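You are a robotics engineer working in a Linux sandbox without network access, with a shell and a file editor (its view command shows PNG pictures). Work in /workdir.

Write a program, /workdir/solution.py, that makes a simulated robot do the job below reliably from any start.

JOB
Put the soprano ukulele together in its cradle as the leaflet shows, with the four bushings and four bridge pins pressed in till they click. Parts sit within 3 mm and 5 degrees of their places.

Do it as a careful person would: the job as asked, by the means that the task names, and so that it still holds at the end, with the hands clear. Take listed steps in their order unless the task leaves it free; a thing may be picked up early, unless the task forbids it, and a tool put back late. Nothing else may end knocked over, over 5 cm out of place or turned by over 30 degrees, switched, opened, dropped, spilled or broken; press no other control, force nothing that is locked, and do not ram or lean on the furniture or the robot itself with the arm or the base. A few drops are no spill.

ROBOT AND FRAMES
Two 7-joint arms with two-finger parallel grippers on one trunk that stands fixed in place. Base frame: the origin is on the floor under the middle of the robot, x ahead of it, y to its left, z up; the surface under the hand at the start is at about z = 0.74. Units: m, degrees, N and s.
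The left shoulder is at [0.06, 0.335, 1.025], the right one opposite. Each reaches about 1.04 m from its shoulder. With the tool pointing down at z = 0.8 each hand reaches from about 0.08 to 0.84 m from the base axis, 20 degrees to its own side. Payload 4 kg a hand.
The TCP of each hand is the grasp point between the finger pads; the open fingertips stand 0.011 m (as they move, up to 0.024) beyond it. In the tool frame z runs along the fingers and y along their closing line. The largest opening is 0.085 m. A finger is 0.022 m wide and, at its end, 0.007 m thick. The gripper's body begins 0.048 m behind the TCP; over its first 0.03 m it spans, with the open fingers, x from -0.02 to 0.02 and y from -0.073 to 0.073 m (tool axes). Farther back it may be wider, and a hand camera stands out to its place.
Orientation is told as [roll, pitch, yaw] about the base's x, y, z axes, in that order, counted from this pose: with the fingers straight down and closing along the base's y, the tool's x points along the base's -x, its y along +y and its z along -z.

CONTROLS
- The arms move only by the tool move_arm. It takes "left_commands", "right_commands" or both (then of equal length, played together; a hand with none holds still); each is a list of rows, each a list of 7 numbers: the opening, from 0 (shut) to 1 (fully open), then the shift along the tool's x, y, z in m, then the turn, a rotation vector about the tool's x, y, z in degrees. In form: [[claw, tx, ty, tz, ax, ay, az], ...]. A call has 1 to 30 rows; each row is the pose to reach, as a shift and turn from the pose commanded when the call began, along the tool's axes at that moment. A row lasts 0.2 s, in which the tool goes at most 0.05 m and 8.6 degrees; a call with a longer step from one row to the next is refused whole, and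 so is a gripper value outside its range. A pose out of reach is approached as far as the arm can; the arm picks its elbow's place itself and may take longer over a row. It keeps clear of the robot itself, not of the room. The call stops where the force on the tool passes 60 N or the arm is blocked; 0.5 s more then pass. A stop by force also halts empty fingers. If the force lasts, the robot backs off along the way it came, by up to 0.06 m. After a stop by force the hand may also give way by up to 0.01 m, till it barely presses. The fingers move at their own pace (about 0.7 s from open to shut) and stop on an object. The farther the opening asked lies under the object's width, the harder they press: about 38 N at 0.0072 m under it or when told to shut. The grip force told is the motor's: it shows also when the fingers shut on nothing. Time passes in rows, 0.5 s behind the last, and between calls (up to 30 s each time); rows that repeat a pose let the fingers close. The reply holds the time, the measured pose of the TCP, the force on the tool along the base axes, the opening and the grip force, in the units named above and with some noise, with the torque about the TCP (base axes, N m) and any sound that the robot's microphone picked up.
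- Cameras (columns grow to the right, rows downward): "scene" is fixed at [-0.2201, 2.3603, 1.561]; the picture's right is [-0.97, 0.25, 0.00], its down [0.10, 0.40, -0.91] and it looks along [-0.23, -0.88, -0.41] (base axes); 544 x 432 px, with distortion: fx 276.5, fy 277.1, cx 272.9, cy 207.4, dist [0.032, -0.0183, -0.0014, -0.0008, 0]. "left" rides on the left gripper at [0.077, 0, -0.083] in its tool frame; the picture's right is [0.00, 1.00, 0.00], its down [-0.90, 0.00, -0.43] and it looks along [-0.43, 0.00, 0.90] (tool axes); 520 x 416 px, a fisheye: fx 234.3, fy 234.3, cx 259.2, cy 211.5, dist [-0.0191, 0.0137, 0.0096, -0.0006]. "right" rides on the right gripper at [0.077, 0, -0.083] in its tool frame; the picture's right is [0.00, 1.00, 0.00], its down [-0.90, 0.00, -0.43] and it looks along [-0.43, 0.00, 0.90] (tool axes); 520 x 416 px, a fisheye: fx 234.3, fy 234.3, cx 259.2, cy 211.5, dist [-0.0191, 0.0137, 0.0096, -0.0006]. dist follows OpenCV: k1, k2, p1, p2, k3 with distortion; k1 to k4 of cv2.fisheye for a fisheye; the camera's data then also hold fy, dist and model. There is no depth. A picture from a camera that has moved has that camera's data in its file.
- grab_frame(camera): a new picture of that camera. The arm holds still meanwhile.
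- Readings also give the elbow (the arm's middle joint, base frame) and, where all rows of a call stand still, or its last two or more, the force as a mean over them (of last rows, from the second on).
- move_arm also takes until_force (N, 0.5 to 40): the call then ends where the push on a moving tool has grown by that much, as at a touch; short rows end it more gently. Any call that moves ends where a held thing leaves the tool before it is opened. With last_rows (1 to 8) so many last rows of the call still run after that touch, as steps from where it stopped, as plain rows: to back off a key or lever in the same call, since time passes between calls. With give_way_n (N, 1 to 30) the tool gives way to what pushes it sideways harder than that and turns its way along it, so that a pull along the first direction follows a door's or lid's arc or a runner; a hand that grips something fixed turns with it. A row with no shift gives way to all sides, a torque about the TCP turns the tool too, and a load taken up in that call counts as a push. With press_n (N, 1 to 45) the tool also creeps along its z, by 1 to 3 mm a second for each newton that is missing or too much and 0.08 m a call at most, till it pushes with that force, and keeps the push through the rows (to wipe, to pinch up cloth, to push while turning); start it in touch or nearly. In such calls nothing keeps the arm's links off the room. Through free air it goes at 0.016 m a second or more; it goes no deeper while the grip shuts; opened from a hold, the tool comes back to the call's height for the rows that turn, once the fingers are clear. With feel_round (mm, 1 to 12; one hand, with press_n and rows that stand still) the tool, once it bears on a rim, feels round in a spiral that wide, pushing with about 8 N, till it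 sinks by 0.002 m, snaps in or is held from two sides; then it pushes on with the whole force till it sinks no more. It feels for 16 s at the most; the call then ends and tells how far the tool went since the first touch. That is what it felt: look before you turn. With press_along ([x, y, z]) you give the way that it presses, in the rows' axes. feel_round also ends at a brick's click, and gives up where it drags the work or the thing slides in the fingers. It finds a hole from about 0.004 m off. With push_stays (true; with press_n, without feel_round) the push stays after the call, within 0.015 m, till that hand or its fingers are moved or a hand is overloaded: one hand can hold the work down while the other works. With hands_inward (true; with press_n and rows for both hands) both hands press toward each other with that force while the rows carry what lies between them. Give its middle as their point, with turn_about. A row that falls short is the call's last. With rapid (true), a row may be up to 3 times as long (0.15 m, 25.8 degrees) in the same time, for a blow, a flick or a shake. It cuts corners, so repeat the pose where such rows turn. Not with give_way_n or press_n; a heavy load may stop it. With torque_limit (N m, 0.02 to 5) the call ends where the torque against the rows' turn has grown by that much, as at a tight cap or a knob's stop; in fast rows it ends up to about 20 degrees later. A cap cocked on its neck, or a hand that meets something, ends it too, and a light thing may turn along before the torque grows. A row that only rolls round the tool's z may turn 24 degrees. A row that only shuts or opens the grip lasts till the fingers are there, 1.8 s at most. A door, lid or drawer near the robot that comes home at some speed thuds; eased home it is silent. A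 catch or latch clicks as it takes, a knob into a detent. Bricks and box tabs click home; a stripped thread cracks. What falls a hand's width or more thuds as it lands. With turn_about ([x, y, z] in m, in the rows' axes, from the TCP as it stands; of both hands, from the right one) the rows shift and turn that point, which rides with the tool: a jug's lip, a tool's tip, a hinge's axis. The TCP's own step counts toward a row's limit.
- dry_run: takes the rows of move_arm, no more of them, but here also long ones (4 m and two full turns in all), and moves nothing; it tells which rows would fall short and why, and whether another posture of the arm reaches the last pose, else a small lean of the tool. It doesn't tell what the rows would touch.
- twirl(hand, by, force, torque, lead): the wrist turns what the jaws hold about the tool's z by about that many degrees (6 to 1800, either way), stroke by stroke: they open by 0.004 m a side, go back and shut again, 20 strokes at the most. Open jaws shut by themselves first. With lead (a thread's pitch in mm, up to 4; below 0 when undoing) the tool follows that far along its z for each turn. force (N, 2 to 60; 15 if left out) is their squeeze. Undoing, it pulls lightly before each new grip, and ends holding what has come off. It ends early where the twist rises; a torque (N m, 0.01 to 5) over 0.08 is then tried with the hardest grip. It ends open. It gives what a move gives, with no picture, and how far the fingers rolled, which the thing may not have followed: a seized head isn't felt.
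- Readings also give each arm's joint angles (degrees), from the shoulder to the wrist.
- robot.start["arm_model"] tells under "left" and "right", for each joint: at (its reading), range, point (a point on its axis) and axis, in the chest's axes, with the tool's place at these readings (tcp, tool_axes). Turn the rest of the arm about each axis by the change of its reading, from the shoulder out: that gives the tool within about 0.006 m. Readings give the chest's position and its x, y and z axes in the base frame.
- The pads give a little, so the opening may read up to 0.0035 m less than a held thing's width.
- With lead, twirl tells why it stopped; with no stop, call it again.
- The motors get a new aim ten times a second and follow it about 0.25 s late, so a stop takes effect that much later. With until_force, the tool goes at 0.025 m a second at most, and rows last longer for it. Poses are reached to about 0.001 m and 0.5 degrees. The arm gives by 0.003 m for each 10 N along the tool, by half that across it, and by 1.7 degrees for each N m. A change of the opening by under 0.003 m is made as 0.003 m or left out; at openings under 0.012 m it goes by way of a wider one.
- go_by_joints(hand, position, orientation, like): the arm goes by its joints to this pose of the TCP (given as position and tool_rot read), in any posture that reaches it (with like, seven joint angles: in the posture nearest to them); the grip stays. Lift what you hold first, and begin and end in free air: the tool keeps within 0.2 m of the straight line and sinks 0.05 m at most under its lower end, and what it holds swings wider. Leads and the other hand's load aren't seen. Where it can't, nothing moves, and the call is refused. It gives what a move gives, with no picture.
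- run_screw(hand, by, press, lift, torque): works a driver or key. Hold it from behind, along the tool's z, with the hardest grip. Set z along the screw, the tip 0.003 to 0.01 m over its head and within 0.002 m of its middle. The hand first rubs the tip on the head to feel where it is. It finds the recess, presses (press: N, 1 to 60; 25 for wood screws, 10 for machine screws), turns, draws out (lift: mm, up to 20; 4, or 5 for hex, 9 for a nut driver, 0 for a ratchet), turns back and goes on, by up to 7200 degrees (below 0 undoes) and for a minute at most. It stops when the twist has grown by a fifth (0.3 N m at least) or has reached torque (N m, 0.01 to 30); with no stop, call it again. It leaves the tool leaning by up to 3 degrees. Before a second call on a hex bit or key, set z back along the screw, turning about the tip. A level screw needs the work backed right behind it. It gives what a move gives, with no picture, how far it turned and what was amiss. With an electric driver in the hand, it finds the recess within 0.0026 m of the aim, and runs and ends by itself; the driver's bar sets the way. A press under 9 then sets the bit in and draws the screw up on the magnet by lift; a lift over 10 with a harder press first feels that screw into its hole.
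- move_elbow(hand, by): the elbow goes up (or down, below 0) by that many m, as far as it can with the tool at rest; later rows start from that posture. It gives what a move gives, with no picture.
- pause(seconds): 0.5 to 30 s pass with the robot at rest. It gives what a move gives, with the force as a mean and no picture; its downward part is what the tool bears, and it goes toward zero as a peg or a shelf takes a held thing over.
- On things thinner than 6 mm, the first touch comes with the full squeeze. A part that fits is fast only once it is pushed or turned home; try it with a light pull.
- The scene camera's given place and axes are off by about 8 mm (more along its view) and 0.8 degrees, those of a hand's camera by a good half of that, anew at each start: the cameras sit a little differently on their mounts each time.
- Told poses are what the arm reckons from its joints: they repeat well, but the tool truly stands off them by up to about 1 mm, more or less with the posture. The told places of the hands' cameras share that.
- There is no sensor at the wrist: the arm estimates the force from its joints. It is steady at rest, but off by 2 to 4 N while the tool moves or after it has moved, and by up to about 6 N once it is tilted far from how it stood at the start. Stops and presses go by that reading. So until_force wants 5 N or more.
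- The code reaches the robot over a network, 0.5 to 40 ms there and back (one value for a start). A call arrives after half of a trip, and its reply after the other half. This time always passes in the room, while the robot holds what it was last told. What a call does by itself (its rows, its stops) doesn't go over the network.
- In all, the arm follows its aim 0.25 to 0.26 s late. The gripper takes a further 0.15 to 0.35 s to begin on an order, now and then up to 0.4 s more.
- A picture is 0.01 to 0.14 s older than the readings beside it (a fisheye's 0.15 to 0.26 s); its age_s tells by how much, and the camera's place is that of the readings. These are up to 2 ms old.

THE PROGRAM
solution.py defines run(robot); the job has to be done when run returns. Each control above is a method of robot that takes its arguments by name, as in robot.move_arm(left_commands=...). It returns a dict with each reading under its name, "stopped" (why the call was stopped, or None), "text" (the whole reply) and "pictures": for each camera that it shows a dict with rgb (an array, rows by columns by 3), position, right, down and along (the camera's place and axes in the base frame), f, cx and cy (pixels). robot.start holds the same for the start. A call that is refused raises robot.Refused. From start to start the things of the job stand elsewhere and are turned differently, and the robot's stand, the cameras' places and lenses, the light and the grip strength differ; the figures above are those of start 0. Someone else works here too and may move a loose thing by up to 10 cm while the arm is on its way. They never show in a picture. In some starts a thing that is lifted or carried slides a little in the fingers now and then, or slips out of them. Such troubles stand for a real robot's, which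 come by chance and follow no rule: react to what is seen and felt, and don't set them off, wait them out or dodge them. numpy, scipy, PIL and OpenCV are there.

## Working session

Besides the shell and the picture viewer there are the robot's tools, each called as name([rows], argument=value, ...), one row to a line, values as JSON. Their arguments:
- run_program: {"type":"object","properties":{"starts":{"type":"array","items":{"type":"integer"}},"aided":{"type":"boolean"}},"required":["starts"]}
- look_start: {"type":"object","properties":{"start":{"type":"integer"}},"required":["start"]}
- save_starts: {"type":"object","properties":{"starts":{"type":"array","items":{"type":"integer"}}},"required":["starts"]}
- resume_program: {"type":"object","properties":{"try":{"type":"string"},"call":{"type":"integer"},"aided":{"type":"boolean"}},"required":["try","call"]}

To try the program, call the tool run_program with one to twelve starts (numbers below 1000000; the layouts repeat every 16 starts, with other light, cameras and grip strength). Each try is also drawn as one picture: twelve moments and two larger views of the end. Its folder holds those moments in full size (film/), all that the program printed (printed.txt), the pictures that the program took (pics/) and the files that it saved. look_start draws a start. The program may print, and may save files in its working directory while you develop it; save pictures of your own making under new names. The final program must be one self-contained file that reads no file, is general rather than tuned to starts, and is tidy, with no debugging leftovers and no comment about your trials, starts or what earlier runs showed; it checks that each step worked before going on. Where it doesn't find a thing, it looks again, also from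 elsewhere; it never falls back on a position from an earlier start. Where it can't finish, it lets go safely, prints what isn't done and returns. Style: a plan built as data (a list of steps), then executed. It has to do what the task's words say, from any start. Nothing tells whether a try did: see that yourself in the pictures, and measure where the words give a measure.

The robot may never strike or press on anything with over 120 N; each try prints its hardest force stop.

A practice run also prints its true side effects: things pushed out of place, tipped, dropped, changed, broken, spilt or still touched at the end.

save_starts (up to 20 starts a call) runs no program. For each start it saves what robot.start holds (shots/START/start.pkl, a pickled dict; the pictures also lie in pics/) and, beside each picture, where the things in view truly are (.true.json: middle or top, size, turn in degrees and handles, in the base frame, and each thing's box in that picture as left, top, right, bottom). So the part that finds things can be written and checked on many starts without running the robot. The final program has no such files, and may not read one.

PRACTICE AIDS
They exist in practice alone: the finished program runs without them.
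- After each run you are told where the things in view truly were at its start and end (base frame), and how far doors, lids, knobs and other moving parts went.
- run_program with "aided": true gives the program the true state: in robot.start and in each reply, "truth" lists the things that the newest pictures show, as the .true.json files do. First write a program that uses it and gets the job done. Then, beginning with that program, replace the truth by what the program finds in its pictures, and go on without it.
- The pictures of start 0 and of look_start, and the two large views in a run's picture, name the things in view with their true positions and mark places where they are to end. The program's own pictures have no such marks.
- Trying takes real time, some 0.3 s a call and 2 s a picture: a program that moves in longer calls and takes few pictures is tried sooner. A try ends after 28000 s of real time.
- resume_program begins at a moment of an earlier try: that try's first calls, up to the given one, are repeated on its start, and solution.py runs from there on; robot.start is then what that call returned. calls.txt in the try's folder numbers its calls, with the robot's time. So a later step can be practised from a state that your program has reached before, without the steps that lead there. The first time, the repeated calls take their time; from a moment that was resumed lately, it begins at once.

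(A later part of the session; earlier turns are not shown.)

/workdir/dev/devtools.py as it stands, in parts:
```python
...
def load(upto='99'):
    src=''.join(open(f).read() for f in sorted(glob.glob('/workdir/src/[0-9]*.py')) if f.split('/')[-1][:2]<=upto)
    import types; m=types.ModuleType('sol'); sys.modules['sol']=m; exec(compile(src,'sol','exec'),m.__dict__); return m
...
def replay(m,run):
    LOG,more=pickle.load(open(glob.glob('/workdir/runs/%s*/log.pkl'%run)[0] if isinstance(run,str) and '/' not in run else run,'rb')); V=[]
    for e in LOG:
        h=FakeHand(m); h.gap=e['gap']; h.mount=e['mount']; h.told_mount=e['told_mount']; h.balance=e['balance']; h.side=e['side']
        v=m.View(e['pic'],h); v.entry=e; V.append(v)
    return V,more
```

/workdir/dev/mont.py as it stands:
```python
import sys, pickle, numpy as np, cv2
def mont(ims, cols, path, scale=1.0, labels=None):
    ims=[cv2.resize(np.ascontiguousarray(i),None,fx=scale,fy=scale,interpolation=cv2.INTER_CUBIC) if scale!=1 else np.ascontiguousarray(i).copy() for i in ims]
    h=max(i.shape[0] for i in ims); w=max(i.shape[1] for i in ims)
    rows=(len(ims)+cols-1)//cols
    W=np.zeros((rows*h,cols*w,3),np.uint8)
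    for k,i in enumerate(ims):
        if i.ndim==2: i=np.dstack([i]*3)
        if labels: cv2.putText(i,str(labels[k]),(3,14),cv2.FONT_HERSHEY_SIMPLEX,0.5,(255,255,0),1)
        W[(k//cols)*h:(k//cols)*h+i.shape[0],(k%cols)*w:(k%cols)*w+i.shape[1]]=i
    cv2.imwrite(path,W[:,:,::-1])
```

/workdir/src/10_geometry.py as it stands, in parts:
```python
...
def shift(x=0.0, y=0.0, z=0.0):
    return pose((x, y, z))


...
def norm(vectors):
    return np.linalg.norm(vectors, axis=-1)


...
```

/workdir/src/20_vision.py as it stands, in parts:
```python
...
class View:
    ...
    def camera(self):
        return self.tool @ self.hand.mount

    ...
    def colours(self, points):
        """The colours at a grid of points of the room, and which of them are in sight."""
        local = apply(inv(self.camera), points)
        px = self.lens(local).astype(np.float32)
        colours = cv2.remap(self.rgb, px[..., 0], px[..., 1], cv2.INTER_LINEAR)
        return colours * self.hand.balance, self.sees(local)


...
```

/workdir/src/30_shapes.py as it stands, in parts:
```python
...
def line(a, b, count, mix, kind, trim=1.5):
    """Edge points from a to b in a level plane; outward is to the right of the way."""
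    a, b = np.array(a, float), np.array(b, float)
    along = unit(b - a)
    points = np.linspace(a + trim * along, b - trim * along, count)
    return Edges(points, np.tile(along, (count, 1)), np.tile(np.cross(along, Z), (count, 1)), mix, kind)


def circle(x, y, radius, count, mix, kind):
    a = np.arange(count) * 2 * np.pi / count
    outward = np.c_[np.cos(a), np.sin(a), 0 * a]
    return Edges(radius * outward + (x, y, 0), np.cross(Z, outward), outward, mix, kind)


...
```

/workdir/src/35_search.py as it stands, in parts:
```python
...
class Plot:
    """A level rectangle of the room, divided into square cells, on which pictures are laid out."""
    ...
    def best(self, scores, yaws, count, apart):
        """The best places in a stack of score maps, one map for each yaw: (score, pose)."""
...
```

run_program(starts=[1,3,4,6,7,9,10,11,12,13,14,15], aided=true)

```text
start 1: the program ran to its end; ended at 91 s after 71 calls; force stops 0; side effects: none; picture: runs/018_start1/film.png
truly, at the start (base frame, m): ukulele neck middle [0.778, -0.226, 0.779], turned -90.0 degrees; fretboard middle [0.785, 0.07, 0.765], turned -90.0 degrees; bone nut middle [0.775, -0.415, 0.766], turned -90.0 degrees; bridge middle [0.77, 0.25, 0.765], turned -90.0 degrees; bone saddle middle [0.61, 0.21, 0.766], turned -90.0 degrees; bridge pin middle [0.504, 0.289, 0.743], turned 54.0 degrees; bridge pin middle [0.51, 0.244, 0.743], turned 180.0 degrees; bridge pin middle [0.612, 0.285, 0.756], turned 142.0 degrees; tuner bushing middle [0.58, -0.38, 0.764], turned -90.0 degrees; tuner bushing middle [0.61, -0.425, 0.764], turned -90.0 degrees; tuner bushing middle [0.64, -0.38, 0.764], turned -90.0 degrees; soprano ukulele body middle [0.633, 0.055,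 0.784], turned -90.0 degrees; ukulele workboard middle [0.685, -0.08, 0.767], turned -90.0 degrees
truly, at the end (base frame, m): ukulele neck middle [0.778, -0.226, 0.779], turned -90.0 degrees; fretboard middle [0.785, 0.07, 0.765], turned -90.0 degrees; bone nut middle [0.775, -0.415, 0.766], turned -90.0 degrees; bridge middle [0.77, 0.25, 0.765], turned -90.0 degrees; bone saddle middle [0.61, 0.21, 0.766], turned -90.0 degrees; bridge pin middle [0.504, 0.289, 0.743], turned 54.0 degrees; bridge pin middle [0.51, 0.244, 0.743], turned 180.0 degrees; bridge pin middle [0.612, 0.285, 0.756], turned 142.0 degrees; bridge pin middle [0.644, 0.289, 0.756], turned 50.0 degrees; tuner bushing middle [0.58, -0.38, 0.764], turned -90.0 degrees; tuner bushing middle [0.61, -0.425, 0.764], turned -90.0 degrees; tuner bushing middle [0.64, -0.38, 0.764], turned -90.0 degrees; tuner bushing middle [0.67, -0.425, 0.764], turned -90.0 degrees; soprano ukulele body middle [0.633, 0.055, 0.784], turned -90.0 degrees; ukulele workboard middle [0.685, -0.08, 0.767], turned -90.0 degrees; teal t-shirt middle [0.658, -0.731, 0.772], its own corners (two of the hem, then the upper outer ends) [[0.579, -0.735, 0.741], [0.651, -0.727, 0.741], [0.707, -0.829, 0.741], [0.603, -0.654, 0.741]], the middle of its top edge [0.742, -0.753, 0.745], 20% lying open
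right [ 0.53  1.27 -9.12  0.25 -0.33  0.7 ] [0.76 0.74 0.73] [632.85  11.35 808.93] -0.018133998331811948
right [  50. -140.  110.] [ 16.7  54.9  -3.9  42.5   3.6  82.8 -19.7]
right [  50. -400.  110.] [-8.1 49.6 -6.4 53.6  5.1 76.9  2.6]
right [ -40. -400.  110.] [-31.7  45.8 -48.9  77.6  34.5  71.8 161.2]
right [ -40. -140.  110.] [ -0.6  48.8 -45.6  69.   33.8  75.2 137.2]
left [ 0.34  1.85 -1.05  0.17  0.22  0.11] [0.8  0.81 0.81] [633.46  11.07 807.83] -0.009858894245170984
left [ 50. 110. 110.] [ 23.1  55.1  14.5  42.5 -12.1  83.4 -13.3]
left [ 50. 330. 110.] [  5.3  49.2  15.6  55.2 -12.   77.1   7.8]
left [-40. 330. 110.] [-17.1  39.6 -28.5  78.8  19.8  66.3 166.3]
left [-40. 110. 110.] [  7.4  44.3 -27.5  69.2  19.5  70.5 145.5]

start 3: the program ran to its end; ended at 95 s after 71 calls; force stops 0; side effects: none; picture: runs/018_start3/film.png
truly, at the start (base frame, m): ukulele neck middle [0.728, -0.175, 0.779], turned -90.0 degrees; fretboard middle [0.735, 0.121, 0.765], turned -90.0 degrees; bone nut middle [0.725, -0.365, 0.766], turned -90.0 degrees; bridge middle [0.72, 0.3, 0.765], turned -90.0 degrees; bone saddle middle [0.56, 0.26, 0.766], turned -90.0 degrees; tuner bushing middle [0.53, -0.33, 0.764], turned -90.0 degrees; tuner bushing middle [0.56, -0.375, 0.764], turned -90.0 degrees; soprano ukulele body middle [0.583, 0.105, 0.784], turned -90.0 degrees
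truly, at the end (base frame, m): ukulele neck middle [0.728, -0.175, 0.779], turned -90.0 degrees; fretboard middle [0.735, 0.121, 0.765], turned -90.0 degrees; bone nut middle [0.725, -0.365, 0.766], turned -90.0 degrees; bridge middle [0.72, 0.3, 0.765], turned -90.0 degrees; bone saddle middle [0.56, 0.26, 0.766], turned -90.0 degrees; bridge pin middle [0.565, 0.363, 0.743], turned -65.0 degrees; bridge pin middle [0.583, 0.4, 0.743], turned 62.0 degrees; bridge pin middle [0.455, 0.364, 0.743], turned 66.0 degrees; bridge pin middle [0.65, 0.345, 0.756], turned -9.0 degrees; tuner bushing middle [0.53, -0.33, 0.764], turned -90.0 degrees; tuner bushing middle [0.56, -0.375, 0.764], turned -90.0 degrees; tuner bushing middle [0.59, -0.33, 0.764], turned -90.0 degrees; tuner bushing middle [0.62, -0.375, 0.764], turned -90.0 degrees; soprano ukulele body middle [0.583, 0.105, 0.784], turned -90.0 degrees; ukulele workboard middle [0.635, -0.03, 0.767], turned -90.0 degrees; teal t-shirt middle [0.608, -0.68, 0.772], its own corners (two of the hem, then the upper outer ends) [[0.529, -0.685, 0.741], [0.601, -0.676, 0.741], [0.658, -0.779, 0.741], [0.554, -0.604, 0.741]], the middle of its top edge [0.692, -0.703, 0.745], 20% lying open
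right [-3.57 -1.59 -4.54 -0.01 -0.14 -0.13] [0.96 0.94 0.94] [582.97  60.45 808.54] 0.07728272945429718
right [  50. -140.  110.] [ 25.   49.4   3.7  53.6  -3.   77.1 -21.9]
right [  50. -400.  110.] [ 0.6 41.6  3.4 69.2 -2.4 69.3  2.8]
right [ -40. -400.  110.] [-27.   37.6 -43.5  89.1  28.2  64.8 157.5]
right [ -40. -140.  110.] [  5.9  43.9 -41.   76.1  28.7  69.9 131.3]
left [ 3.17 -0.97  6.09 -0.46  0.49  0.32] [0.85 0.86 0.86] [581.45  60.17 807.68] -0.11472982060529323
left [ 50. 110. 110.] [ 27.5  45.8  25.7  64.  -18.8  74.   -3.3]
left [ 50. 330. 110.] [  6.8  43.3  26.   69.1 -18.5  71.6  18.5]
left [-40. 330. 110.] [-23.9  33.6 -26.6  89.   16.5  61.2 173.2]
left [-40. 110. 110.] [  0.   37.2 -30.9  84.2  20.3  64.2 145.4]

start 4: the program ran to its end; ended at 93 s after 71 calls; force stops 0; side effects: none; picture: runs/018_start4/film.png
truly, at the start (base frame, m): ukulele neck middle [0.728, -0.176, 0.779], turned -90.0 degrees; fretboard middle [0.735, 0.12, 0.765], turned -90.0 degrees; bone nut middle [0.725, -0.365, 0.766], turned -90.0 degrees; bridge middle [0.72, 0.3, 0.765], turned -90.0 degrees; bone saddle middle [0.56, 0.26, 0.766], turned -90.0 degrees; bridge pin middle [0.475, 0.353, 0.743], turned 153.0 degrees; bridge pin middle [0.467, 0.324, 0.743], turned -135.0 degrees; bridge pin middle [0.524, 0.397, 0.743], turned -168.0 degrees; tuner bushing middle [0.53, -0.33, 0.764], turned -90.0 degrees; tuner bushing middle [0.56, -0.375, 0.764], turned -90.0 degrees; tuner bushing middle [0.59, -0.33, 0.764], turned -90.0 degrees; tuner bushing middle [0.62, -0.375, 0.764], turned -90.0 degrees; soprano ukulele body middle [0.583, 0.105, 0.784], turned -90.0 degrees; ukulele workboard middle [0.635, -0.03, 0.767], turned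 -90.0 degrees
truly, at the end (base frame, m): ukulele neck middle [0.728, -0.176, 0.779], turned -90.0 degrees; fretboard middle [0.735, 0.12, 0.765], turned -90.0 degrees; bone nut middle [0.725, -0.365, 0.766], turned -90.0 degrees; bridge middle [0.72, 0.3, 0.765], turned -90.0 degrees; bone saddle middle [0.56, 0.26, 0.766], turned -90.0 degrees; bridge pin middle [0.475, 0.353, 0.743], turned 153.0 degrees; bridge pin middle [0.467, 0.324, 0.743], turned -135.0 degrees; bridge pin middle [0.524, 0.397, 0.743], turned -168.0 degrees; bridge pin middle [0.622, 0.367, 0.743], turned 51.0 degrees; tuner bushing middle [0.53, -0.33, 0.764], turned -90.0 degrees; tuner bushing middle [0.56, -0.375, 0.764], turned -90.0 degrees; tuner bushing middle [0.59, -0.33, 0.764], turned -90.0 degrees; tuner bushing middle [0.62, -0.375, 0.764], turned -90.0 degrees; soprano ukulele body middle [0.583, 0.105, 0.784], turned -90.0 degrees; ukulele workboard middle [0.635, -0.03, 0.767], turned -90.0 degrees; teal t-shirt middle [0.608, -0.681, 0.772], its own corners (two of the hem, then the upper outer ends) [[0.529, -0.685, 0.741], [0.601, -0.677, 0.741], [0.657, -0.779, 0.741], [0.553, -0.604, 0.741]], the middle of its top edge [0.692, -0.703, 0.745], 20% lying open
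right [ 4.08  1.53  0.69  0.19 -0.1  -0.35] [0.79 0.79 0.78] [581.88  60.91 808.51] 0.08822839775459955
right [  50. -140.  110.] [ 24.5  49.3   2.4  53.8  -1.8  77.  -22.4]
right [  50. -400.  110.] [ 0.1 41.5  2.1 69.3 -1.5 69.3  2.2]
right [ -40. -400.  110.] [-28.2  38.2 -44.7  88.9  28.4  65.  156.9]
right [ -40. -140.  110.] [  6.2  44.3 -41.6  75.6  29.7  70.9 130.7]
left [ 0.42 -0.94  2.4   0.1   0.03 -0.8 ] [0.86 0.87 0.88] [581.78  61.74 807.41] -0.16009348085517897
left [ 50. 110. 110.] [ 18.8  44.1   7.   64.3  -5.1  71.5 -11.8]
left [ 50. 330. 110.] [-2.7 42.1  6.8 68.3 -4.7 70.   9.7]
left [-40. 330. 110.] [-30.5  36.7 -38.6  88.3  24.8  63.8 166.3]
left [-40. 110. 110.] [ -4.1  39.1 -38.3  83.8  25.1  65.8 141.8]

start 6: the program ran to its end; ended at 96 s after 71 calls; force stops 0; side effects: none; picture: runs/018_start6/film.png
truly, at the start (base frame, m): ukulele neck middle [0.728, -0.225, 0.779], turned -90.0 degrees; fretboard middle [0.735, 0.071, 0.765], turned -90.0 degrees; bone nut middle [0.725, -0.415, 0.766], turned -90.0 degrees; bridge middle [0.72, 0.25, 0.765], turned -90.0 degrees; bone saddle middle [0.56, 0.21, 0.766], turned -90.0 degrees; bridge pin middle [0.463, 0.205, 0.743], turned 139.0 degrees; bridge pin middle [0.444, 0.234, 0.743], turned -148.0 degrees; tuner bushing middle [0.53, -0.38, 0.764], turned -90.0 degrees; tuner bushing middle [0.56, -0.425, 0.764], turned -90.0 degrees; tuner bushing middle [0.59, -0.38, 0.764], turned -90.0 degrees; tuner bushing middle [0.62, -0.425, 0.764], turned -90.0 degrees; soprano ukulele body middle [0.583, 0.055, 0.784], turned -90.0 degrees; ukulele workboard middle [0.635, -0.08, 0.767], turned -90.0 degrees
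truly, at the end (base frame, m): ukulele neck middle [0.728, -0.225, 0.779], turned -90.0 degrees; fretboard middle [0.735, 0.071, 0.765], turned -90.0 degrees; bone nut middle [0.725, -0.415, 0.766], turned -90.0 degrees; bridge middle [0.72, 0.25, 0.765], turned -90.0 degrees; bone saddle middle [0.56, 0.21, 0.766], turned -90.0 degrees; bridge pin middle [0.463, 0.205, 0.743], turned 139.0 degrees; bridge pin middle [0.61, 0.314, 0.743], turned 109.0 degrees; bridge pin middle [0.444, 0.234, 0.743], turned -148.0 degrees; bridge pin middle [0.605, 0.217, 0.756], turned 26.0 degrees; tuner bushing middle [0.53, -0.38, 0.764], turned -90.0 degrees; tuner bushing middle [0.56, -0.425, 0.764], turned -90.0 degrees; tuner bushing middle [0.59, -0.38, 0.764], turned -90.0 degrees; tuner bushing middle [0.62, -0.425, 0.764], turned -90.0 degrees; soprano ukulele body middle [0.583, 0.055, 0.784], turned -90.0 degrees; ukulele workboard middle [0.635, -0.08, 0.767], turned -90.0 degrees; teal t-shirt middle [0.608, -0.73, 0.772], its own corners (two of the hem, then the upper outer ends) [[0.529, -0.735, 0.741], [0.601, -0.726, 0.741], [0.658, -0.829, 0.741], [0.554, -0.654, 0.741]], the middle of its top edge [0.692, -0.753, 0.745], 20% lying open
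right [ 8.18  2.17 -2.53 -0.1  -0.14  0.18] [0.84 0.86 0.91] [583.44  10.93 807.98] -0.07332470307813255
right [  50. -140.  110.] [ 18.2  46.8  -2.5  59.1   2.1  74.2 -20.4]
right [  50. -400.  110.] [-7.1 42.  -2.4 68.6  1.8 69.4  4.8]
right [ -40. -400.  110.] [-36.2  40.2 -49.9  88.5  32.5  66.6 159.7]
right [ -40. -140.  110.] [ -2.7  43.4 -46.7  80.5  32.2  69.7 132.6]
left [ 1.24  0.18 -1.48  0.15  0.13 -0.4 ] [0.94 0.99 1.08] [583.39  10.6  808.29] -0.013366241570918282
left [ 50. 110. 110.] [ 26.9  47.1  15.9  59.1 -12.   75.2 -12.5]
left [ 50. 330. 110.] [  7.3  42.1  16.8  69.5 -12.   70.1   9.4]
left [-40. 330. 110.] [-20.3  33.9 -30.   89.5  18.4  61.3 165.8]
left [-40. 110. 110.] [  7.   39.  -28.7  79.9  19.4  65.9 141.7]

start 7: the program ran to its end; ended at 92 s after 71 calls; force stops 0; side effects: none; picture: runs/018_start7/film.png
truly, at the start (base frame, m): ukulele neck middle [0.695, -0.096, 0.77], turned -173.0 degrees; fretboard middle [0.785, 0.17, 0.765], turned -90.0 degrees; bone nut middle [0.775, -0.315, 0.766], turned -90.0 degrees; bridge middle [0.77, 0.35, 0.765], turned -90.0 degrees; bone saddle middle [0.61, 0.31, 0.766], turned -90.0 degrees; bridge pin middle [0.492, 0.274, 0.743], turned 135.0 degrees; tuner bushing middle [0.58, -0.28, 0.764], turned -90.0 degrees; tuner bushing middle [0.61, -0.325, 0.764], turned -90.0 degrees; tuner bushing middle [0.64, -0.28, 0.764], turned -90.0 degrees; tuner bushing middle [0.67, -0.325, 0.764], turned -90.0 degrees; soprano ukulele body middle [0.633, 0.155, 0.784], turned -90.0 degrees; ukulele workboard middle [0.685, 0.02, 0.767], turned -90.0 degrees
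truly, at the end (base frame, m): ukulele neck middle [0.695, -0.096, 0.77], turned -173.0 degrees; fretboard middle [0.785, 0.17, 0.765], turned -90.0 degrees; bone nut middle [0.775, -0.315, 0.766], turned -90.0 degrees; bridge middle [0.77, 0.35, 0.765], turned -90.0 degrees; bone saddle middle [0.61, 0.31, 0.766], turned -90.0 degrees; bridge pin middle [0.613, 0.409, 0.743], turned 79.0 degrees; bridge pin middle [0.492, 0.274, 0.743], turned 135.0 degrees; bridge pin middle [0.612, 0.449, 0.743], turned 152.0 degrees; bridge pin middle [0.69, 0.391, 0.756], turned 180.0 degrees; tuner bushing middle [0.58, -0.28, 0.764], turned -90.0 degrees; tuner bushing middle [0.61, -0.325, 0.764], turned -90.0 degrees; tuner bushing middle [0.64, -0.28, 0.764], turned -90.0 degrees; tuner bushing middle [0.67, -0.325, 0.764], turned -90.0 degrees; soprano ukulele body middle [0.633, 0.155, 0.784], turned -90.0 degrees; ukulele workboard middle [0.685, 0.02, 0.767], turned -90.0 degrees; teal t-shirt middle [0.658, -0.631, 0.772], its own corners (two of the hem, then the upper outer ends) [[0.579, -0.635, 0.741], [0.651, -0.627, 0.741], [0.707, -0.729, 0.741], [0.603, -0.554, 0.741]], the middle of its top edge [0.742, -0.653, 0.745], 20% lying open
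right [ 6.5   0.81  3.18  0.11  0.27 -0.09] [0.83 0.84 0.84] [632.24 111.34 807.26] 0.22775409739176486
right [  23.02 -153.11  110.  ] [ 23.5  56.3  -7.9  40.1   7.   83.8 -28.4]
right [  50. -400.  110.] [ -0.3  49.9 -10.1  53.8   7.8  77.   -7.8]
right [ -40. -400.  110.] [-22.4  47.4 -52.9  77.6  37.9  73.3 148.3]
right [ -40. -140.  110.] [ 10.6  55.3 -48.9  57.2  38.5  81.5 129.9]
left [-0.23  2.8   3.62 -0.41  0.3  -0.21] [0.93 0.94 0.96] [634.19 109.99 806.54] 0.1609563377100011
left [ 50. 110. 110.] [10.9 50.3  2.6 52.  -2.1 77.6 -8.9]
left [ 50. 330. 110.] [-9.1 50.7  2.5 50.9 -1.7 78.7 10.9]
left [-40. 330. 110.] [-33.2  44.  -40.8  76.2  29.   69.8 170.4]
left [-40. 110. 110.] [ -9.8  44.1 -40.3  75.7  28.2  70.  148.2]

start 9: the program ran to its end; ended at 93 s after 71 calls; force stops 0; side effects: none; picture: runs/018_start9/film.png
truly, at the start (base frame, m): ukulele neck middle [0.728, -0.175, 0.779], turned -90.0 degrees; fretboard middle [0.735, 0.121, 0.765], turned -90.0 degrees; bone nut middle [0.725, -0.365, 0.766], turned -90.0 degrees; bridge middle [0.72, 0.3, 0.765], turned -90.0 degrees; bone saddle middle [0.56, 0.26, 0.766], turned -90.0 degrees; bridge pin middle [0.534, 0.368, 0.743], turned -48.0 degrees; bridge pin middle [0.468, 0.33, 0.743], turned 67.0 degrees; bridge pin middle [0.471, 0.384, 0.743], turned -129.0 degrees; tuner bushing middle [0.53, -0.33, 0.764], turned -90.0 degrees; tuner bushing middle [0.56, -0.375, 0.764], turned -90.0 degrees; tuner bushing middle [0.59, -0.33, 0.764], turned -90.0 degrees; tuner bushing middle [0.62, -0.375, 0.764], turned -90.0 degrees; soprano ukulele body middle [0.583, 0.105, 0.784], turned -90.0 degrees; ukulele workboard middle [0.635, -0.03, 0.767], turned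 -90.0 degrees
truly, at the end (base frame, m): ukulele neck middle [0.728, -0.175, 0.779], turned -90.0 degrees; fretboard middle [0.735, 0.121, 0.765], turned -90.0 degrees; bone nut middle [0.725, -0.365, 0.766], turned -90.0 degrees; bridge middle [0.72, 0.3, 0.765], turned -90.0 degrees; bone saddle middle [0.56, 0.26, 0.766], turned -90.0 degrees; bridge pin middle [0.534, 0.368, 0.743], turned -48.0 degrees; bridge pin middle [0.468, 0.33, 0.743], turned 67.0 degrees; bridge pin middle [0.471, 0.384, 0.743], turned -129.0 degrees; bridge pin middle [0.66, 0.285, 0.756], turned 88.0 degrees; tuner bushing middle [0.53, -0.33, 0.764], turned -90.0 degrees; tuner bushing middle [0.56, -0.375, 0.764], turned -90.0 degrees; tuner bushing middle [0.59, -0.33, 0.764], turned -90.0 degrees; tuner bushing middle [0.62, -0.375, 0.764], turned -90.0 degrees; soprano ukulele body middle [0.583, 0.105, 0.784], turned -90.0 degrees; ukulele workboard middle [0.635, -0.03, 0.767], turned -90.0 degrees; teal t-shirt middle [0.608, -0.68, 0.772], its own corners (two of the hem, then the upper outer ends) [[0.529, -0.685, 0.741], [0.601, -0.676, 0.741], [0.658, -0.779, 0.741], [0.554, -0.604, 0.741]], the middle of its top edge [0.692, -0.703, 0.745], 20% lying open
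right [-0.58 -1.39 -2.43  0.5  -0.03 -0.39] [1.29 1.27 1.28] [583.61  60.69 807.3 ] -0.04818858737732407
right [  50. -140.  110.] [ 21.5  49.7  -4.8  53.6   3.6  76.9 -25.4]
right [  50. -400.  110.] [-3.5 41.9 -4.6 69.   3.4 69.4 -1.1]
right [ -40. -400.  110.] [-31.8  41.2 -52.8  89.   34.7  67.3 152. ]
right [ -40. -140.  110.] [  3.2  46.7 -48.2  75.4  34.6  72.8 127.7]
left [-0.28 -4.46  2.45  0.13  0.04  0.06] [1.01 1.09 1.16] [583.62  59.63 807.49] -0.16058070571624258
left [ 50. 110. 110.] [ 19.   44.7   7.2  63.3  -5.1  72.3 -11.8]
left [ 50. 330. 110.] [-2.3 41.9  7.1 68.7 -4.9 69.6  9. ]
left [-40. 330. 110.] [-30.8  36.6 -38.7  88.5  24.4  63.5 166.6]
left [-40. 110. 110.] [ -3.8  39.1 -38.1  83.9  25.3  65.7 141.9]

start 10: the program ran to its end; ended at 93 s after 71 calls; force stops 0; side effects: none; picture: runs/018_start10/film.png
truly, at the start (base frame, m): ukulele neck middle [0.654, -0.119, 0.77], turned 6.0 degrees; fretboard middle [0.735, 0.121, 0.765], turned -90.0 degrees; bone nut middle [0.725, -0.365, 0.766], turned -90.0 degrees; bridge middle [0.72, 0.3, 0.765], turned -90.0 degrees; bone saddle middle [0.56, 0.26, 0.766], turned -90.0 degrees; bridge pin middle [0.455, 0.23, 0.743], turned -95.0 degrees; bridge pin middle [0.572, 0.336, 0.756], turned 164.0 degrees; tuner bushing middle [0.53, -0.33, 0.764], turned -90.0 degrees; tuner bushing middle [0.56, -0.375, 0.764], turned -90.0 degrees; soprano ukulele body middle [0.583, 0.105, 0.784], turned -90.0 degrees; ukulele workboard middle [0.635, -0.03, 0.767], turned -90.0 degrees
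truly, at the end (base frame, m): ukulele neck middle [0.654, -0.119, 0.77], turned 6.0 degrees; fretboard middle [0.735, 0.121, 0.765], turned -90.0 degrees; bone nut middle [0.725, -0.365, 0.766], turned -90.0 degrees; bridge middle [0.72, 0.3, 0.765], turned -90.0 degrees; bone saddle middle [0.56, 0.26, 0.766], turned -90.0 degrees; bridge pin middle [0.455, 0.23, 0.743], turned -95.0 degrees; bridge pin middle [0.576, 0.412, 0.743], turned 128.0 degrees; bridge pin middle [0.572, 0.336, 0.756], turned 164.0 degrees; bridge pin middle [0.643, 0.365, 0.743], turned 16.0 degrees; tuner bushing middle [0.53, -0.33, 0.764], turned -90.0 degrees; tuner bushing middle [0.56, -0.375, 0.764], turned -90.0 degrees; tuner bushing middle [0.59, -0.33, 0.764], turned -90.0 degrees; tuner bushing middle [0.62, -0.375, 0.764], turned -90.0 degrees; soprano ukulele body middle [0.583, 0.105, 0.784], turned -90.0 degrees; ukulele workboard middle [0.635, -0.03, 0.767], turned -90.0 degrees; teal t-shirt middle [0.608, -0.68, 0.772], its own corners (two of the hem, then the upper outer ends) [[0.529, -0.685, 0.741], [0.601, -0.676, 0.741], [0.658, -0.779, 0.741], [0.554, -0.604, 0.741]], the middle of its top edge [0.692, -0.703, 0.745], 20% lying open
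right [ 0.22  1.13 -4.18 -0.24 -0.02 -0.31] [0.93 0.96 0.99] [582.98  61.63 808.05] 0.11072564160984295
right [  50. -140.  110.] [ 17.3  50.7 -16.3  52.8  13.   78.1 -30.2]
right [  50. -400.  110.] [ -9.6  43.1 -17.2  68.6  12.7  70.1  -7.7]
right [ -40. -400.  110.] [-36.1  46.4 -64.   89.   43.2  71.9 145.7]
right [ -40. -140.  110.] [ -0.3  50.6 -58.2  75.2  42.6  76.6 122.8]
left [ 1.61 -3.33  1.95  0.24  0.58  0.04] [0.86 0.89 0.91] [584.11  60.83 807.91] 0.12953476300183958
left [ 50. 110. 110.] [  5.2  46.4 -22.3  63.   16.8  73.2 -25.8]
left [ 50. 330. 110.] [-17.4  44.3 -22.7  67.6  16.5  71.3  -5.1]
left [-40. 330. 110.] [-42.7  49.3 -68.4  87.8  47.   75.7 148.9]
left [-40. 110. 110.] [-14.7  49.3 -64.3  83.5  45.1  75.3 126.7]

start 11: the program ran to its end; ended at 95 s after 71 calls; force stops 0; side effects: none; picture: runs/018_start11/film.png
truly, at the start (base frame, m): ukulele neck middle [0.728, -0.175, 0.779], turned -90.0 degrees; fretboard middle [0.735, 0.121, 0.765], turned -90.0 degrees; bone nut middle [0.725, -0.365, 0.766], turned -90.0 degrees; bridge middle [0.72, 0.3, 0.765], turned -90.0 degrees; bone saddle middle [0.56, 0.26, 0.766], turned -90.0 degrees; tuner bushing middle [0.53, -0.33, 0.764], turned -90.0 degrees; tuner bushing middle [0.56, -0.375, 0.764], turned -90.0 degrees; tuner bushing middle [0.59, -0.33, 0.764], turned -90.0 degrees; tuner bushing middle [0.62, -0.375, 0.764], turned -90.0 degrees; soprano ukulele body middle [0.583, 0.105, 0.784], turned -90.0 degrees; ukulele workboard middle [0.635, -0.03, 0.767], turned -90.0 degrees
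truly, at the end (base frame, m): ukulele neck middle [0.728, -0.175, 0.779], turned -90.0 degrees; fretboard middle [0.735, 0.121, 0.765], turned -90.0 degrees; bone nut middle [0.725, -0.365, 0.766], turned -90.0 degrees; bridge middle [0.72, 0.3, 0.765], turned -90.0 degrees; bone saddle middle [0.56, 0.26, 0.766], turned -90.0 degrees; bridge pin middle [0.472, 0.3, 0.743], turned 101.0 degrees; bridge pin middle [0.551, 0.394, 0.743], turned 69.0 degrees; bridge pin middle [0.466, 0.266, 0.743], turned -159.0 degrees; bridge pin middle [0.646, 0.36, 0.743], turned 84.0 degrees; tuner bushing middle [0.53, -0.33, 0.764], turned -90.0 degrees; tuner bushing middle [0.56, -0.375, 0.764], turned -90.0 degrees; tuner bushing middle [0.59, -0.33, 0.764], turned -90.0 degrees; tuner bushing middle [0.62, -0.375, 0.764], turned -90.0 degrees; soprano ukulele body middle [0.583, 0.105, 0.784], turned -90.0 degrees; ukulele workboard middle [0.635, -0.03, 0.767], turned -90.0 degrees; teal t-shirt middle [0.608, -0.68, 0.772], its own corners (two of the hem, then the upper outer ends) [[0.529, -0.685, 0.741], [0.601, -0.676, 0.741], [0.658, -0.779, 0.741], [0.554, -0.604, 0.741]], the middle of its top edge [0.692, -0.703, 0.745], 20% lying open
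right [ 4.58 -0.01 -0.64  0.59  0.49 -0.28] [0.89 0.89 0.87] [581.27  61.54 807.79] 0.32890213100773547
right [  50. -140.  110.] [ 18.3  50.3 -13.2  53.2  10.4  77.5 -28.7]
right [  50. -400.  110.] [ -7.1  42.6 -12.6  68.6   9.5  69.8  -5.6]
right [ -40. -400.  110.] [-34.3  44.4 -60.   88.8  40.3  70.4 147.9]
right [ -40. -140.  110.] [  0.2  49.1 -55.5  75.8  39.8  74.7 124.3]
left [ 1.43  3.23 -5.63 -0.    0.34  0.16] [0.76 0.79 0.79] [582.8   61.97 806.74] -0.04956641088416464
left [ 50. 110. 110.] [ 24.1  45.1  18.3  63.9 -13.4  73.   -6.6]
left [ 50. 330. 110.] [  2.6  42.5  17.4  69.1 -12.4  70.2  14.5]
left [-40. 330. 110.] [-27.6  35.  -32.6  88.9  20.5  62.  169.9]
left [-40. 110. 110.] [ -3.   38.7 -36.5  83.9  24.1  65.5 142.7]

start 12: the program ran to its end; ended at 98 s after 71 calls; force stops 0; side effects: none; picture: runs/018_start12/film.png
truly, at the start (base frame, m): ukulele neck middle [0.728, -0.076, 0.779], turned -90.0 degrees; fretboard middle [0.735, 0.22, 0.765], turned -90.0 degrees; bone nut middle [0.725, -0.265, 0.766], turned -90.0 degrees; bridge middle [0.72, 0.4, 0.765], turned -90.0 degrees; bone saddle middle [0.56, 0.36, 0.766], turned -90.0 degrees; bridge pin middle [0.491, 0.466, 0.743], turned 100.0 degrees; bridge pin middle [0.444, 0.431, 0.743], turned -139.0 degrees; bridge pin middle [0.493, 0.432, 0.756], turned 23.0 degrees; tuner bushing middle [0.53, -0.23, 0.764], turned -90.0 degrees; tuner bushing middle [0.56, -0.275, 0.764], turned -90.0 degrees; tuner bushing middle [0.59, -0.23, 0.764], turned -90.0 degrees; tuner bushing middle [0.62, -0.275, 0.764], turned -90.0 degrees; soprano ukulele body middle [0.583, 0.205, 0.784], turned -90.0 degrees; ukulele workboard middle [0.635, 0.07, 0.767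], turned -90.0 degrees
truly, at the end (base frame, m): ukulele neck middle [0.728, -0.076, 0.779], turned -90.0 degrees; fretboard middle [0.735, 0.22, 0.765], turned -90.0 degrees; bone nut middle [0.725, -0.265, 0.766], turned -90.0 degrees; bridge middle [0.72, 0.4, 0.765], turned -90.0 degrees; bone saddle middle [0.56, 0.36, 0.766], turned -90.0 degrees; bridge pin middle [0.491, 0.466, 0.743], turned 100.0 degrees; bridge pin middle [0.444, 0.431, 0.743], turned -139.0 degrees; bridge pin middle [0.493, 0.432, 0.756], turned 23.0 degrees; bridge pin middle [0.619, 0.338, 0.756], turned 179.0 degrees; tuner bushing middle [0.53, -0.23, 0.764], turned -90.0 degrees; tuner bushing middle [0.56, -0.275, 0.764], turned -90.0 degrees; tuner bushing middle [0.59, -0.23, 0.764], turned -90.0 degrees; tuner bushing middle [0.62, -0.275, 0.764], turned -90.0 degrees; soprano ukulele body middle [0.583, 0.205, 0.784], turned -90.0 degrees; ukulele workboard middle [0.635, 0.07, 0.767], turned -90.0 degrees; teal t-shirt middle [0.608, -0.581, 0.772], its own corners (two of the hem, then the upper outer ends) [[0.529, -0.585, 0.741], [0.601, -0.577, 0.741], [0.657, -0.679, 0.741], [0.553, -0.504, 0.741]], the middle of its top edge [0.692, -0.603, 0.745], 20% lying open
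right [ 2.71  3.56 -3.97 -0.47 -0.24 -0.24] [0.89 0.92 1.  ] [582.59 161.21 807.89] 0.04597500692044772
right [  41.5  -145.27  110.  ] [ 29.9  56.5  -4.7  39.2   3.9  84.6 -32.8]
right [  50. -400.  110.] [  5.6  43.1  -6.7  66.8   4.8  70.6 -12. ]
right [ -40. -400.  110.] [-19.5  42.1 -53.   87.4  35.3  68.1 140.1]
right [ -40. -140.  110.] [ 16.6  52.8 -46.8  61.4  36.3  79.2 122.9]
left [-2.84  0.26  7.56  0.39  0.03  0.29] [0.97 1.05 1.14] [584.43 161.76 807.57] 0.024319533928482875
left [ 50. 110. 110.] [ -0.4  42.6 -12.7  68.4   9.5  69.6 -12.1]
left [ 50. 330. 110.] [-21.8  46.  -13.1  62.   10.   73.3   9.6]
left [-40. 330. 110.] [-49.4  47.  -58.8  83.   40.7  73.  166.9]
left [-40. 110. 110.] [-25.4  43.2 -57.   88.5  37.9  68.9 141.7]

start 13: the program ran to its end; ended at 94 s after 71 calls; force stops 0; side effects: none; picture: runs/018_start13/film.png
truly, at the start (base frame, m): ukulele neck middle [0.778, -0.225, 0.779], turned -90.0 degrees; fretboard middle [0.785, 0.071, 0.765], turned -90.0 degrees; bone nut middle [0.775, -0.415, 0.766], turned -90.0 degrees; bridge middle [0.77, 0.25, 0.765], turned -90.0 degrees; bone saddle middle [0.61, 0.21, 0.766], turned -90.0 degrees; bridge pin middle [0.559, 0.307, 0.743], turned 84.0 degrees; bridge pin middle [0.556, 0.247, 0.756], turned 176.0 degrees; bridge pin middle [0.511, 0.179, 0.743], turned 128.0 degrees; tuner bushing middle [0.58, -0.38, 0.764], turned -90.0 degrees; tuner bushing middle [0.61, -0.425, 0.764], turned -90.0 degrees; tuner bushing middle [0.64, -0.38, 0.764], turned -90.0 degrees; tuner bushing middle [0.67, -0.425, 0.764], turned -90.0 degrees; soprano ukulele body middle [0.633, 0.055, 0.784], turned -90.0 degrees; ukulele workboard middle [0.685, -0.08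, 0.767], turned -90.0 degrees
truly, at the end (base frame, m): ukulele neck middle [0.778, -0.225, 0.779], turned -90.0 degrees; fretboard middle [0.785, 0.071, 0.765], turned -90.0 degrees; bone nut middle [0.775, -0.415, 0.766], turned -90.0 degrees; bridge middle [0.77, 0.25, 0.765], turned -90.0 degrees; bone saddle middle [0.61, 0.21, 0.766], turned -90.0 degrees; bridge pin middle [0.559, 0.307, 0.743], turned 84.0 degrees; bridge pin middle [0.556, 0.247, 0.756], turned 176.0 degrees; bridge pin middle [0.511, 0.179, 0.743], turned 128.0 degrees; bridge pin middle [0.662, 0.318, 0.743], turned 177.0 degrees; tuner bushing middle [0.58, -0.38, 0.764], turned -90.0 degrees; tuner bushing middle [0.61, -0.425, 0.764], turned -90.0 degrees; tuner bushing middle [0.64, -0.38, 0.764], turned -90.0 degrees; tuner bushing middle [0.67, -0.425, 0.764], turned -90.0 degrees; soprano ukulele body middle [0.633, 0.055, 0.784], turned -90.0 degrees; ukulele workboard middle [0.685, -0.08, 0.767], turned -90.0 degrees; ukulele leaflet middle [0.952, -0.044, 0.873], turned -91.0 degrees
right [-7.68 -2.47  2.07  0.23  0.12 -0.3 ] [0.97 0.97 1.  ] [632.29  10.95 807.73] 0.07439130725404235
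right [  50. -140.  110.] [  9.9  56.8 -25.5  42.4  21.3  83.9 -26.7]
right [  50. -400.  110.] [-16.   52.7 -28.1  52.3  22.6  79.7  -6.1]
right [ -40. -400.  110.] [-37.5  54.5 -68.4  76.9  50.1  80.8 151.1]
right [ -40. -140.  110.] [ -6.1  55.9 -64.1  68.6  48.7  82.5 128.7]
left [ 0.74  3.5   6.31 -0.27  0.56 -0.57] [1.13 1.13 1.16] [633.3   12.05 806.85] 0.16494881673741071
left [ 50. 110. 110.] [ 20.3  54.8   6.6  42.4  -5.5  82.8 -16. ]
left [ 50. 330. 110.] [ 1.4 49.   6.  54.5 -4.4 76.8  3.4]
left [-40. 330. 110.] [-21.8  41.6 -37.3  79.   25.7  67.6 161.7]
left [-40. 110. 110.] [  4.   46.5 -35.9  68.5  26.3  72.9 141.1]

start 14: the program ran to its end; ended at 94 s after 71 calls; force stops 0; side effects: none; picture: runs/018_start14/film.png
truly, at the start (base frame, m): ukulele neck middle [0.778, -0.125, 0.779], turned -90.0 degrees; fretboard middle [0.785, 0.171, 0.765], turned -90.0 degrees; bone nut middle [0.775, -0.315, 0.766], turned -90.0 degrees; bridge middle [0.77, 0.35, 0.765], turned -90.0 degrees; bone saddle middle [0.61, 0.31, 0.766], turned -90.0 degrees; bridge pin middle [0.541, 0.429, 0.743], turned -96.0 degrees; bridge pin middle [0.526, 0.309, 0.743], turned 159.0 degrees; tuner bushing middle [0.58, -0.28, 0.764], turned -90.0 degrees; tuner bushing middle [0.61, -0.325, 0.764], turned -90.0 degrees; tuner bushing middle [0.64, -0.28, 0.764], turned -90.0 degrees; tuner bushing middle [0.67, -0.325, 0.764], turned -90.0 degrees; soprano ukulele body middle [0.633, 0.155, 0.784], turned -90.0 degrees; ukulele workboard middle [0.685, 0.02, 0.767], turned -90.0 degrees
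truly, at the end (base frame, m): ukulele neck middle [0.778, -0.125, 0.779], turned -90.0 degrees; fretboard middle [0.785, 0.171, 0.765], turned -90.0 degrees; bone nut middle [0.775, -0.315, 0.766], turned -90.0 degrees; bridge middle [0.77, 0.35, 0.765], turned -90.0 degrees; bone saddle middle [0.61, 0.31, 0.766], turned -90.0 degrees; bridge pin middle [0.541, 0.429, 0.743], turned -96.0 degrees; bridge pin middle [0.526, 0.309, 0.743], turned 159.0 degrees; bridge pin middle [0.627, 0.448, 0.743], turned 142.0 degrees; bridge pin middle [0.696, 0.426, 0.743], turned 153.0 degrees; tuner bushing middle [0.58, -0.28, 0.764], turned -90.0 degrees; tuner bushing middle [0.61, -0.325, 0.764], turned -90.0 degrees; tuner bushing middle [0.64, -0.28, 0.764], turned -90.0 degrees; tuner bushing middle [0.67, -0.325, 0.764], turned -90.0 degrees; soprano ukulele body middle [0.633, 0.155, 0.784], turned -90.0 degrees; ukulele workboard middle [0.685, 0.02, 0.767], turned -90.0 degrees; teal t-shirt middle [0.658, -0.63, 0.772], its own corners (two of the hem, then the upper outer ends) [[0.579, -0.635, 0.741], [0.651, -0.626, 0.741], [0.708, -0.729, 0.741], [0.603, -0.554, 0.741]], the middle of its top edge [0.742, -0.653, 0.745], 20% lying open
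right [-1.09  3.62 -0.21  0.27  0.52 -0.31] [0.85 0.85 0.88] [633.33 111.45 809.42] -0.009933737282281868
right [  23.06 -153.2   110.  ] [ 21.6  57.3 -14.2  38.5  12.1  85.4 -30.4]
right [  50. -400.  110.] [ -2.8  50.1 -16.2  54.3  12.9  76.7 -10.6]
right [ -40. -400.  110.] [-24.2  50.1 -59.   76.9  42.4  76.4 144.8]
right [ -40. -140.  110.] [  9.7  56.8 -53.6  56.9  42.6  83.2 127.9]
left [ 3.39  3.27  2.67  0.31  0.49 -0.3 ] [0.91 0.94 1.03] [634.12 111.48 808.83] 0.0020561354557162384
left [ 50. 110. 110.] [ 14.7  50.7  12.6  51.3 -10.   78.9  -4.2]
left [ 50. 330. 110.] [ -5.   50.6  13.6  51.6 -10.5  78.8  15.7]
left [-40. 330. 110.] [-30.5  43.  -35.4  75.2  25.1  69.6 173.6]
left [-40. 110. 110.] [ -9.4  43.7 -39.8  75.9  28.2  69.9 148. ]

start 15: the program ran to its end; ended at 97 s after 71 calls; force stops 0; side effects: none; picture: runs/018_start15/film.png
truly, at the start (base frame, m): ukulele neck middle [0.778, -0.126, 0.779], turned -90.0 degrees; fretboard middle [0.785, 0.17, 0.765], turned -90.0 degrees; bone nut middle [0.775, -0.315, 0.766], turned -90.0 degrees; bridge middle [0.77, 0.35, 0.765], turned -90.0 degrees; bone saddle middle [0.61, 0.31, 0.766], turned -90.0 degrees; bridge pin middle [0.504, 0.329, 0.743], turned -152.0 degrees; bridge pin middle [0.58, 0.333, 0.756], turned 148.0 degrees; tuner bushing middle [0.58, -0.28, 0.764], turned -90.0 degrees; tuner bushing middle [0.61, -0.325, 0.764], turned -90.0 degrees; tuner bushing middle [0.64, -0.28, 0.764], turned -90.0 degrees; tuner bushing middle [0.67, -0.325, 0.764], turned -90.0 degrees; soprano ukulele body middle [0.633, 0.155, 0.784], turned -90.0 degrees; ukulele workboard middle [0.685, 0.02, 0.767], turned -90.0 degrees
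truly, at the end (base frame, m): ukulele neck middle [0.778, -0.126, 0.779], turned -90.0 degrees; fretboard middle [0.785, 0.17, 0.765], turned -90.0 degrees; bone nut middle [0.775, -0.315, 0.766], turned -90.0 degrees; bridge middle [0.77, 0.35, 0.765], turned -90.0 degrees; bone saddle middle [0.61, 0.31, 0.766], turned -90.0 degrees; bridge pin middle [0.609, 0.431, 0.743], turned 124.0 degrees; bridge pin middle [0.504, 0.329, 0.743], turned -152.0 degrees; bridge pin middle [0.58, 0.333, 0.756], turned 148.0 degrees; bridge pin middle [0.707, 0.328, 0.756], turned 38.0 degrees; tuner bushing middle [0.58, -0.28, 0.764], turned -90.0 degrees; tuner bushing middle [0.61, -0.325, 0.764], turned -90.0 degrees; tuner bushing middle [0.64, -0.28, 0.764], turned -90.0 degrees; tuner bushing middle [0.67, -0.325, 0.764], turned -90.0 degrees; soprano ukulele body middle [0.633, 0.155, 0.784], turned -90.0 degrees; ukulele workboard middle [0.685, 0.02, 0.767], turned -90.0 degrees; teal t-shirt middle [0.658, -0.631, 0.772], its own corners (two of the hem, then the upper outer ends) [[0.579, -0.635, 0.741], [0.651, -0.627, 0.741], [0.707, -0.729, 0.741], [0.603, -0.554, 0.741]], the middle of its top edge [0.742, -0.653, 0.745], 20% lying open
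right [ 2.13 -0.52  6.17 -0.47 -0.04  0.09] [0.81 0.84 0.88] [633.13 110.67 808.03] 0.01751382335408546
right [  27.56 -151.03  110.  ] [ 27.9  56.9   7.2  38.   -5.6  85.1 -23.2]
right [  50. -400.  110.] [ 6.3 49.1  6.3 54.2 -4.6 77.  -1.2]
right [ -40. -400.  110.] [-15.7  41.9 -36.9  78.1  25.5  68.3 156.2]
right [ -40. -140.  110.] [ 15.5  51.4 -34.4  57.3  27.   78.  135.8]
left [-0.52  0.55  1.19  0.11  0.31 -0.09] [0.78 0.91 1.03] [632.26 111.31 806.66] 0.1671779783217141
left [ 50. 110. 110.] [11.9 50.3  5.5 51.7 -4.3 78.2 -7.3]
left [ 50. 330. 110.] [-8.4 50.4  5.1 51.7 -4.1 78.1 12.1]
left [-40. 330. 110.] [-32.   43.5 -38.5  75.7  27.3  70.1 171.9]
left [-40. 110. 110.] [ -8.5  43.5 -38.   75.5  26.8  70.  148.8]
```

```bash
cd /workdir; cat >> dev/devtools.py <<'E'
def surveyed(m,k):
    f=glob.glob('/workdir/runs/01[78]_start%d/log.pkl'%k)[0]; V,more=replay(m,f); things={}
    for v in V:
        for t in v.entry['truth'] or []:
            if t['centre'] not in [u['centre'] for u in things.get(t['name'],[])]: things.setdefault(t['name'],[]).append(t)
    return V,more,things
def ortho(m,views,frame,xr,yr,cell):
    P=m.Plot(frame,xr,yr,cell); best=np.full(P.points.shape[:2],9e9); out=np.zeros(P.points.shape)
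    for v in views:
        c,s=v.colours(P.points); d=np.where(s,m.norm((P.points-v.camera[:3,3])[...,:2]),9e9); k=d<best; out[k]=c[k]; best[k]=d[k]
    return np.uint8(255*np.clip(out/255,0,1)**0.7)
E
python3 - <<'E'
import sys; sys.path.insert(0,'dev')
from devtools import *
m=load()
V,more,things=surveyed(m,12); B=more['body']
S=[v for v in V if v.entry.get('survey')]
im=ortho(m,S,B@m.shift(z=-52),(-200,260),(-520,420),0.6)
im=np.ascontiguousarray(im.transpose(1,0,2)[::-1,::-1])  # x up, y left
def px(x,y): return (int((420-y)/0.6),int((260-x)/0.6))
for k in range(16):
    V2,mo,th=surveyed(m,k); b=mo['body'][:3,3]
    P=[(np.array(t['centre'])*1000-b).round().astype(int) for t in th['bridge pin']]
    print(k,len(P),[p.tolist()[:2] for p in P])
    for p in P: cv2.circle(im,px(*p[:2]),3,(255,0,0),-1); cv2.putText(im,str(k),px(p[0]+3,p[1]),0,0.35,(0,0,255),1)
for y in range(-500,401,50): cv2.putText(im,str(y),px(250,y+8),0,0.4,(255,255,0),1); cv2.line(im,px(246,y),px(238,y),(255,255,0),1)
for x in range(-150,251,50): cv2.putText(im,str(x),px(x,418),0,0.4,(255,255,0),1); cv2.line(im,px(x,400),px(x,392),(255,255,0),1)
cv2.imwrite('v/a.png',im[...,::-1])
E
```

```text
0 4 [[-51, 313], [-118, 281], [-124, 200], [79, 261]]
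1 4 [[-129, 278], [-123, 233], [-21, 274], [11, 278]]
2 4 [[-121, 194], [-87, 179], [-72, 305], [63, 233]]
3 4 [[-16, 303], [2, 340], [-126, 304], [69, 285]]
4 4 [[-107, 291], [-115, 262], [-58, 335], [40, 305]]
5 4 [[-131, 228], [-135, 288], [-105, 272], [82, 183]]
6 4 [[-120, 194], [27, 303], [-139, 223], [22, 206]]
7 4 [[-142, 164], [-22, 339], [56, 281], [-21, 299]]
8 4 [[-17, -91], [-89, 321], [-104, 300], [68, 292]]
9 4 [[-50, 308], [-116, 270], [-113, 324], [76, 225]]
10 4 [[-129, 169], [-8, 351], [-12, 275], [59, 304]]
11 4 [[-111, 238], [-32, 332], [-117, 204], [63, 298]]
12 4 [[-93, 304], [-140, 269], [-91, 270], [35, 176]]
13 4 [[-74, 295], [-77, 235], [-122, 167], [29, 306]]
14 4 [[-93, 318], [-108, 198], [-7, 337], [62, 315]]
15 4 [[-23, 320], [-128, 218], [-52, 222], [75, 217]]
```

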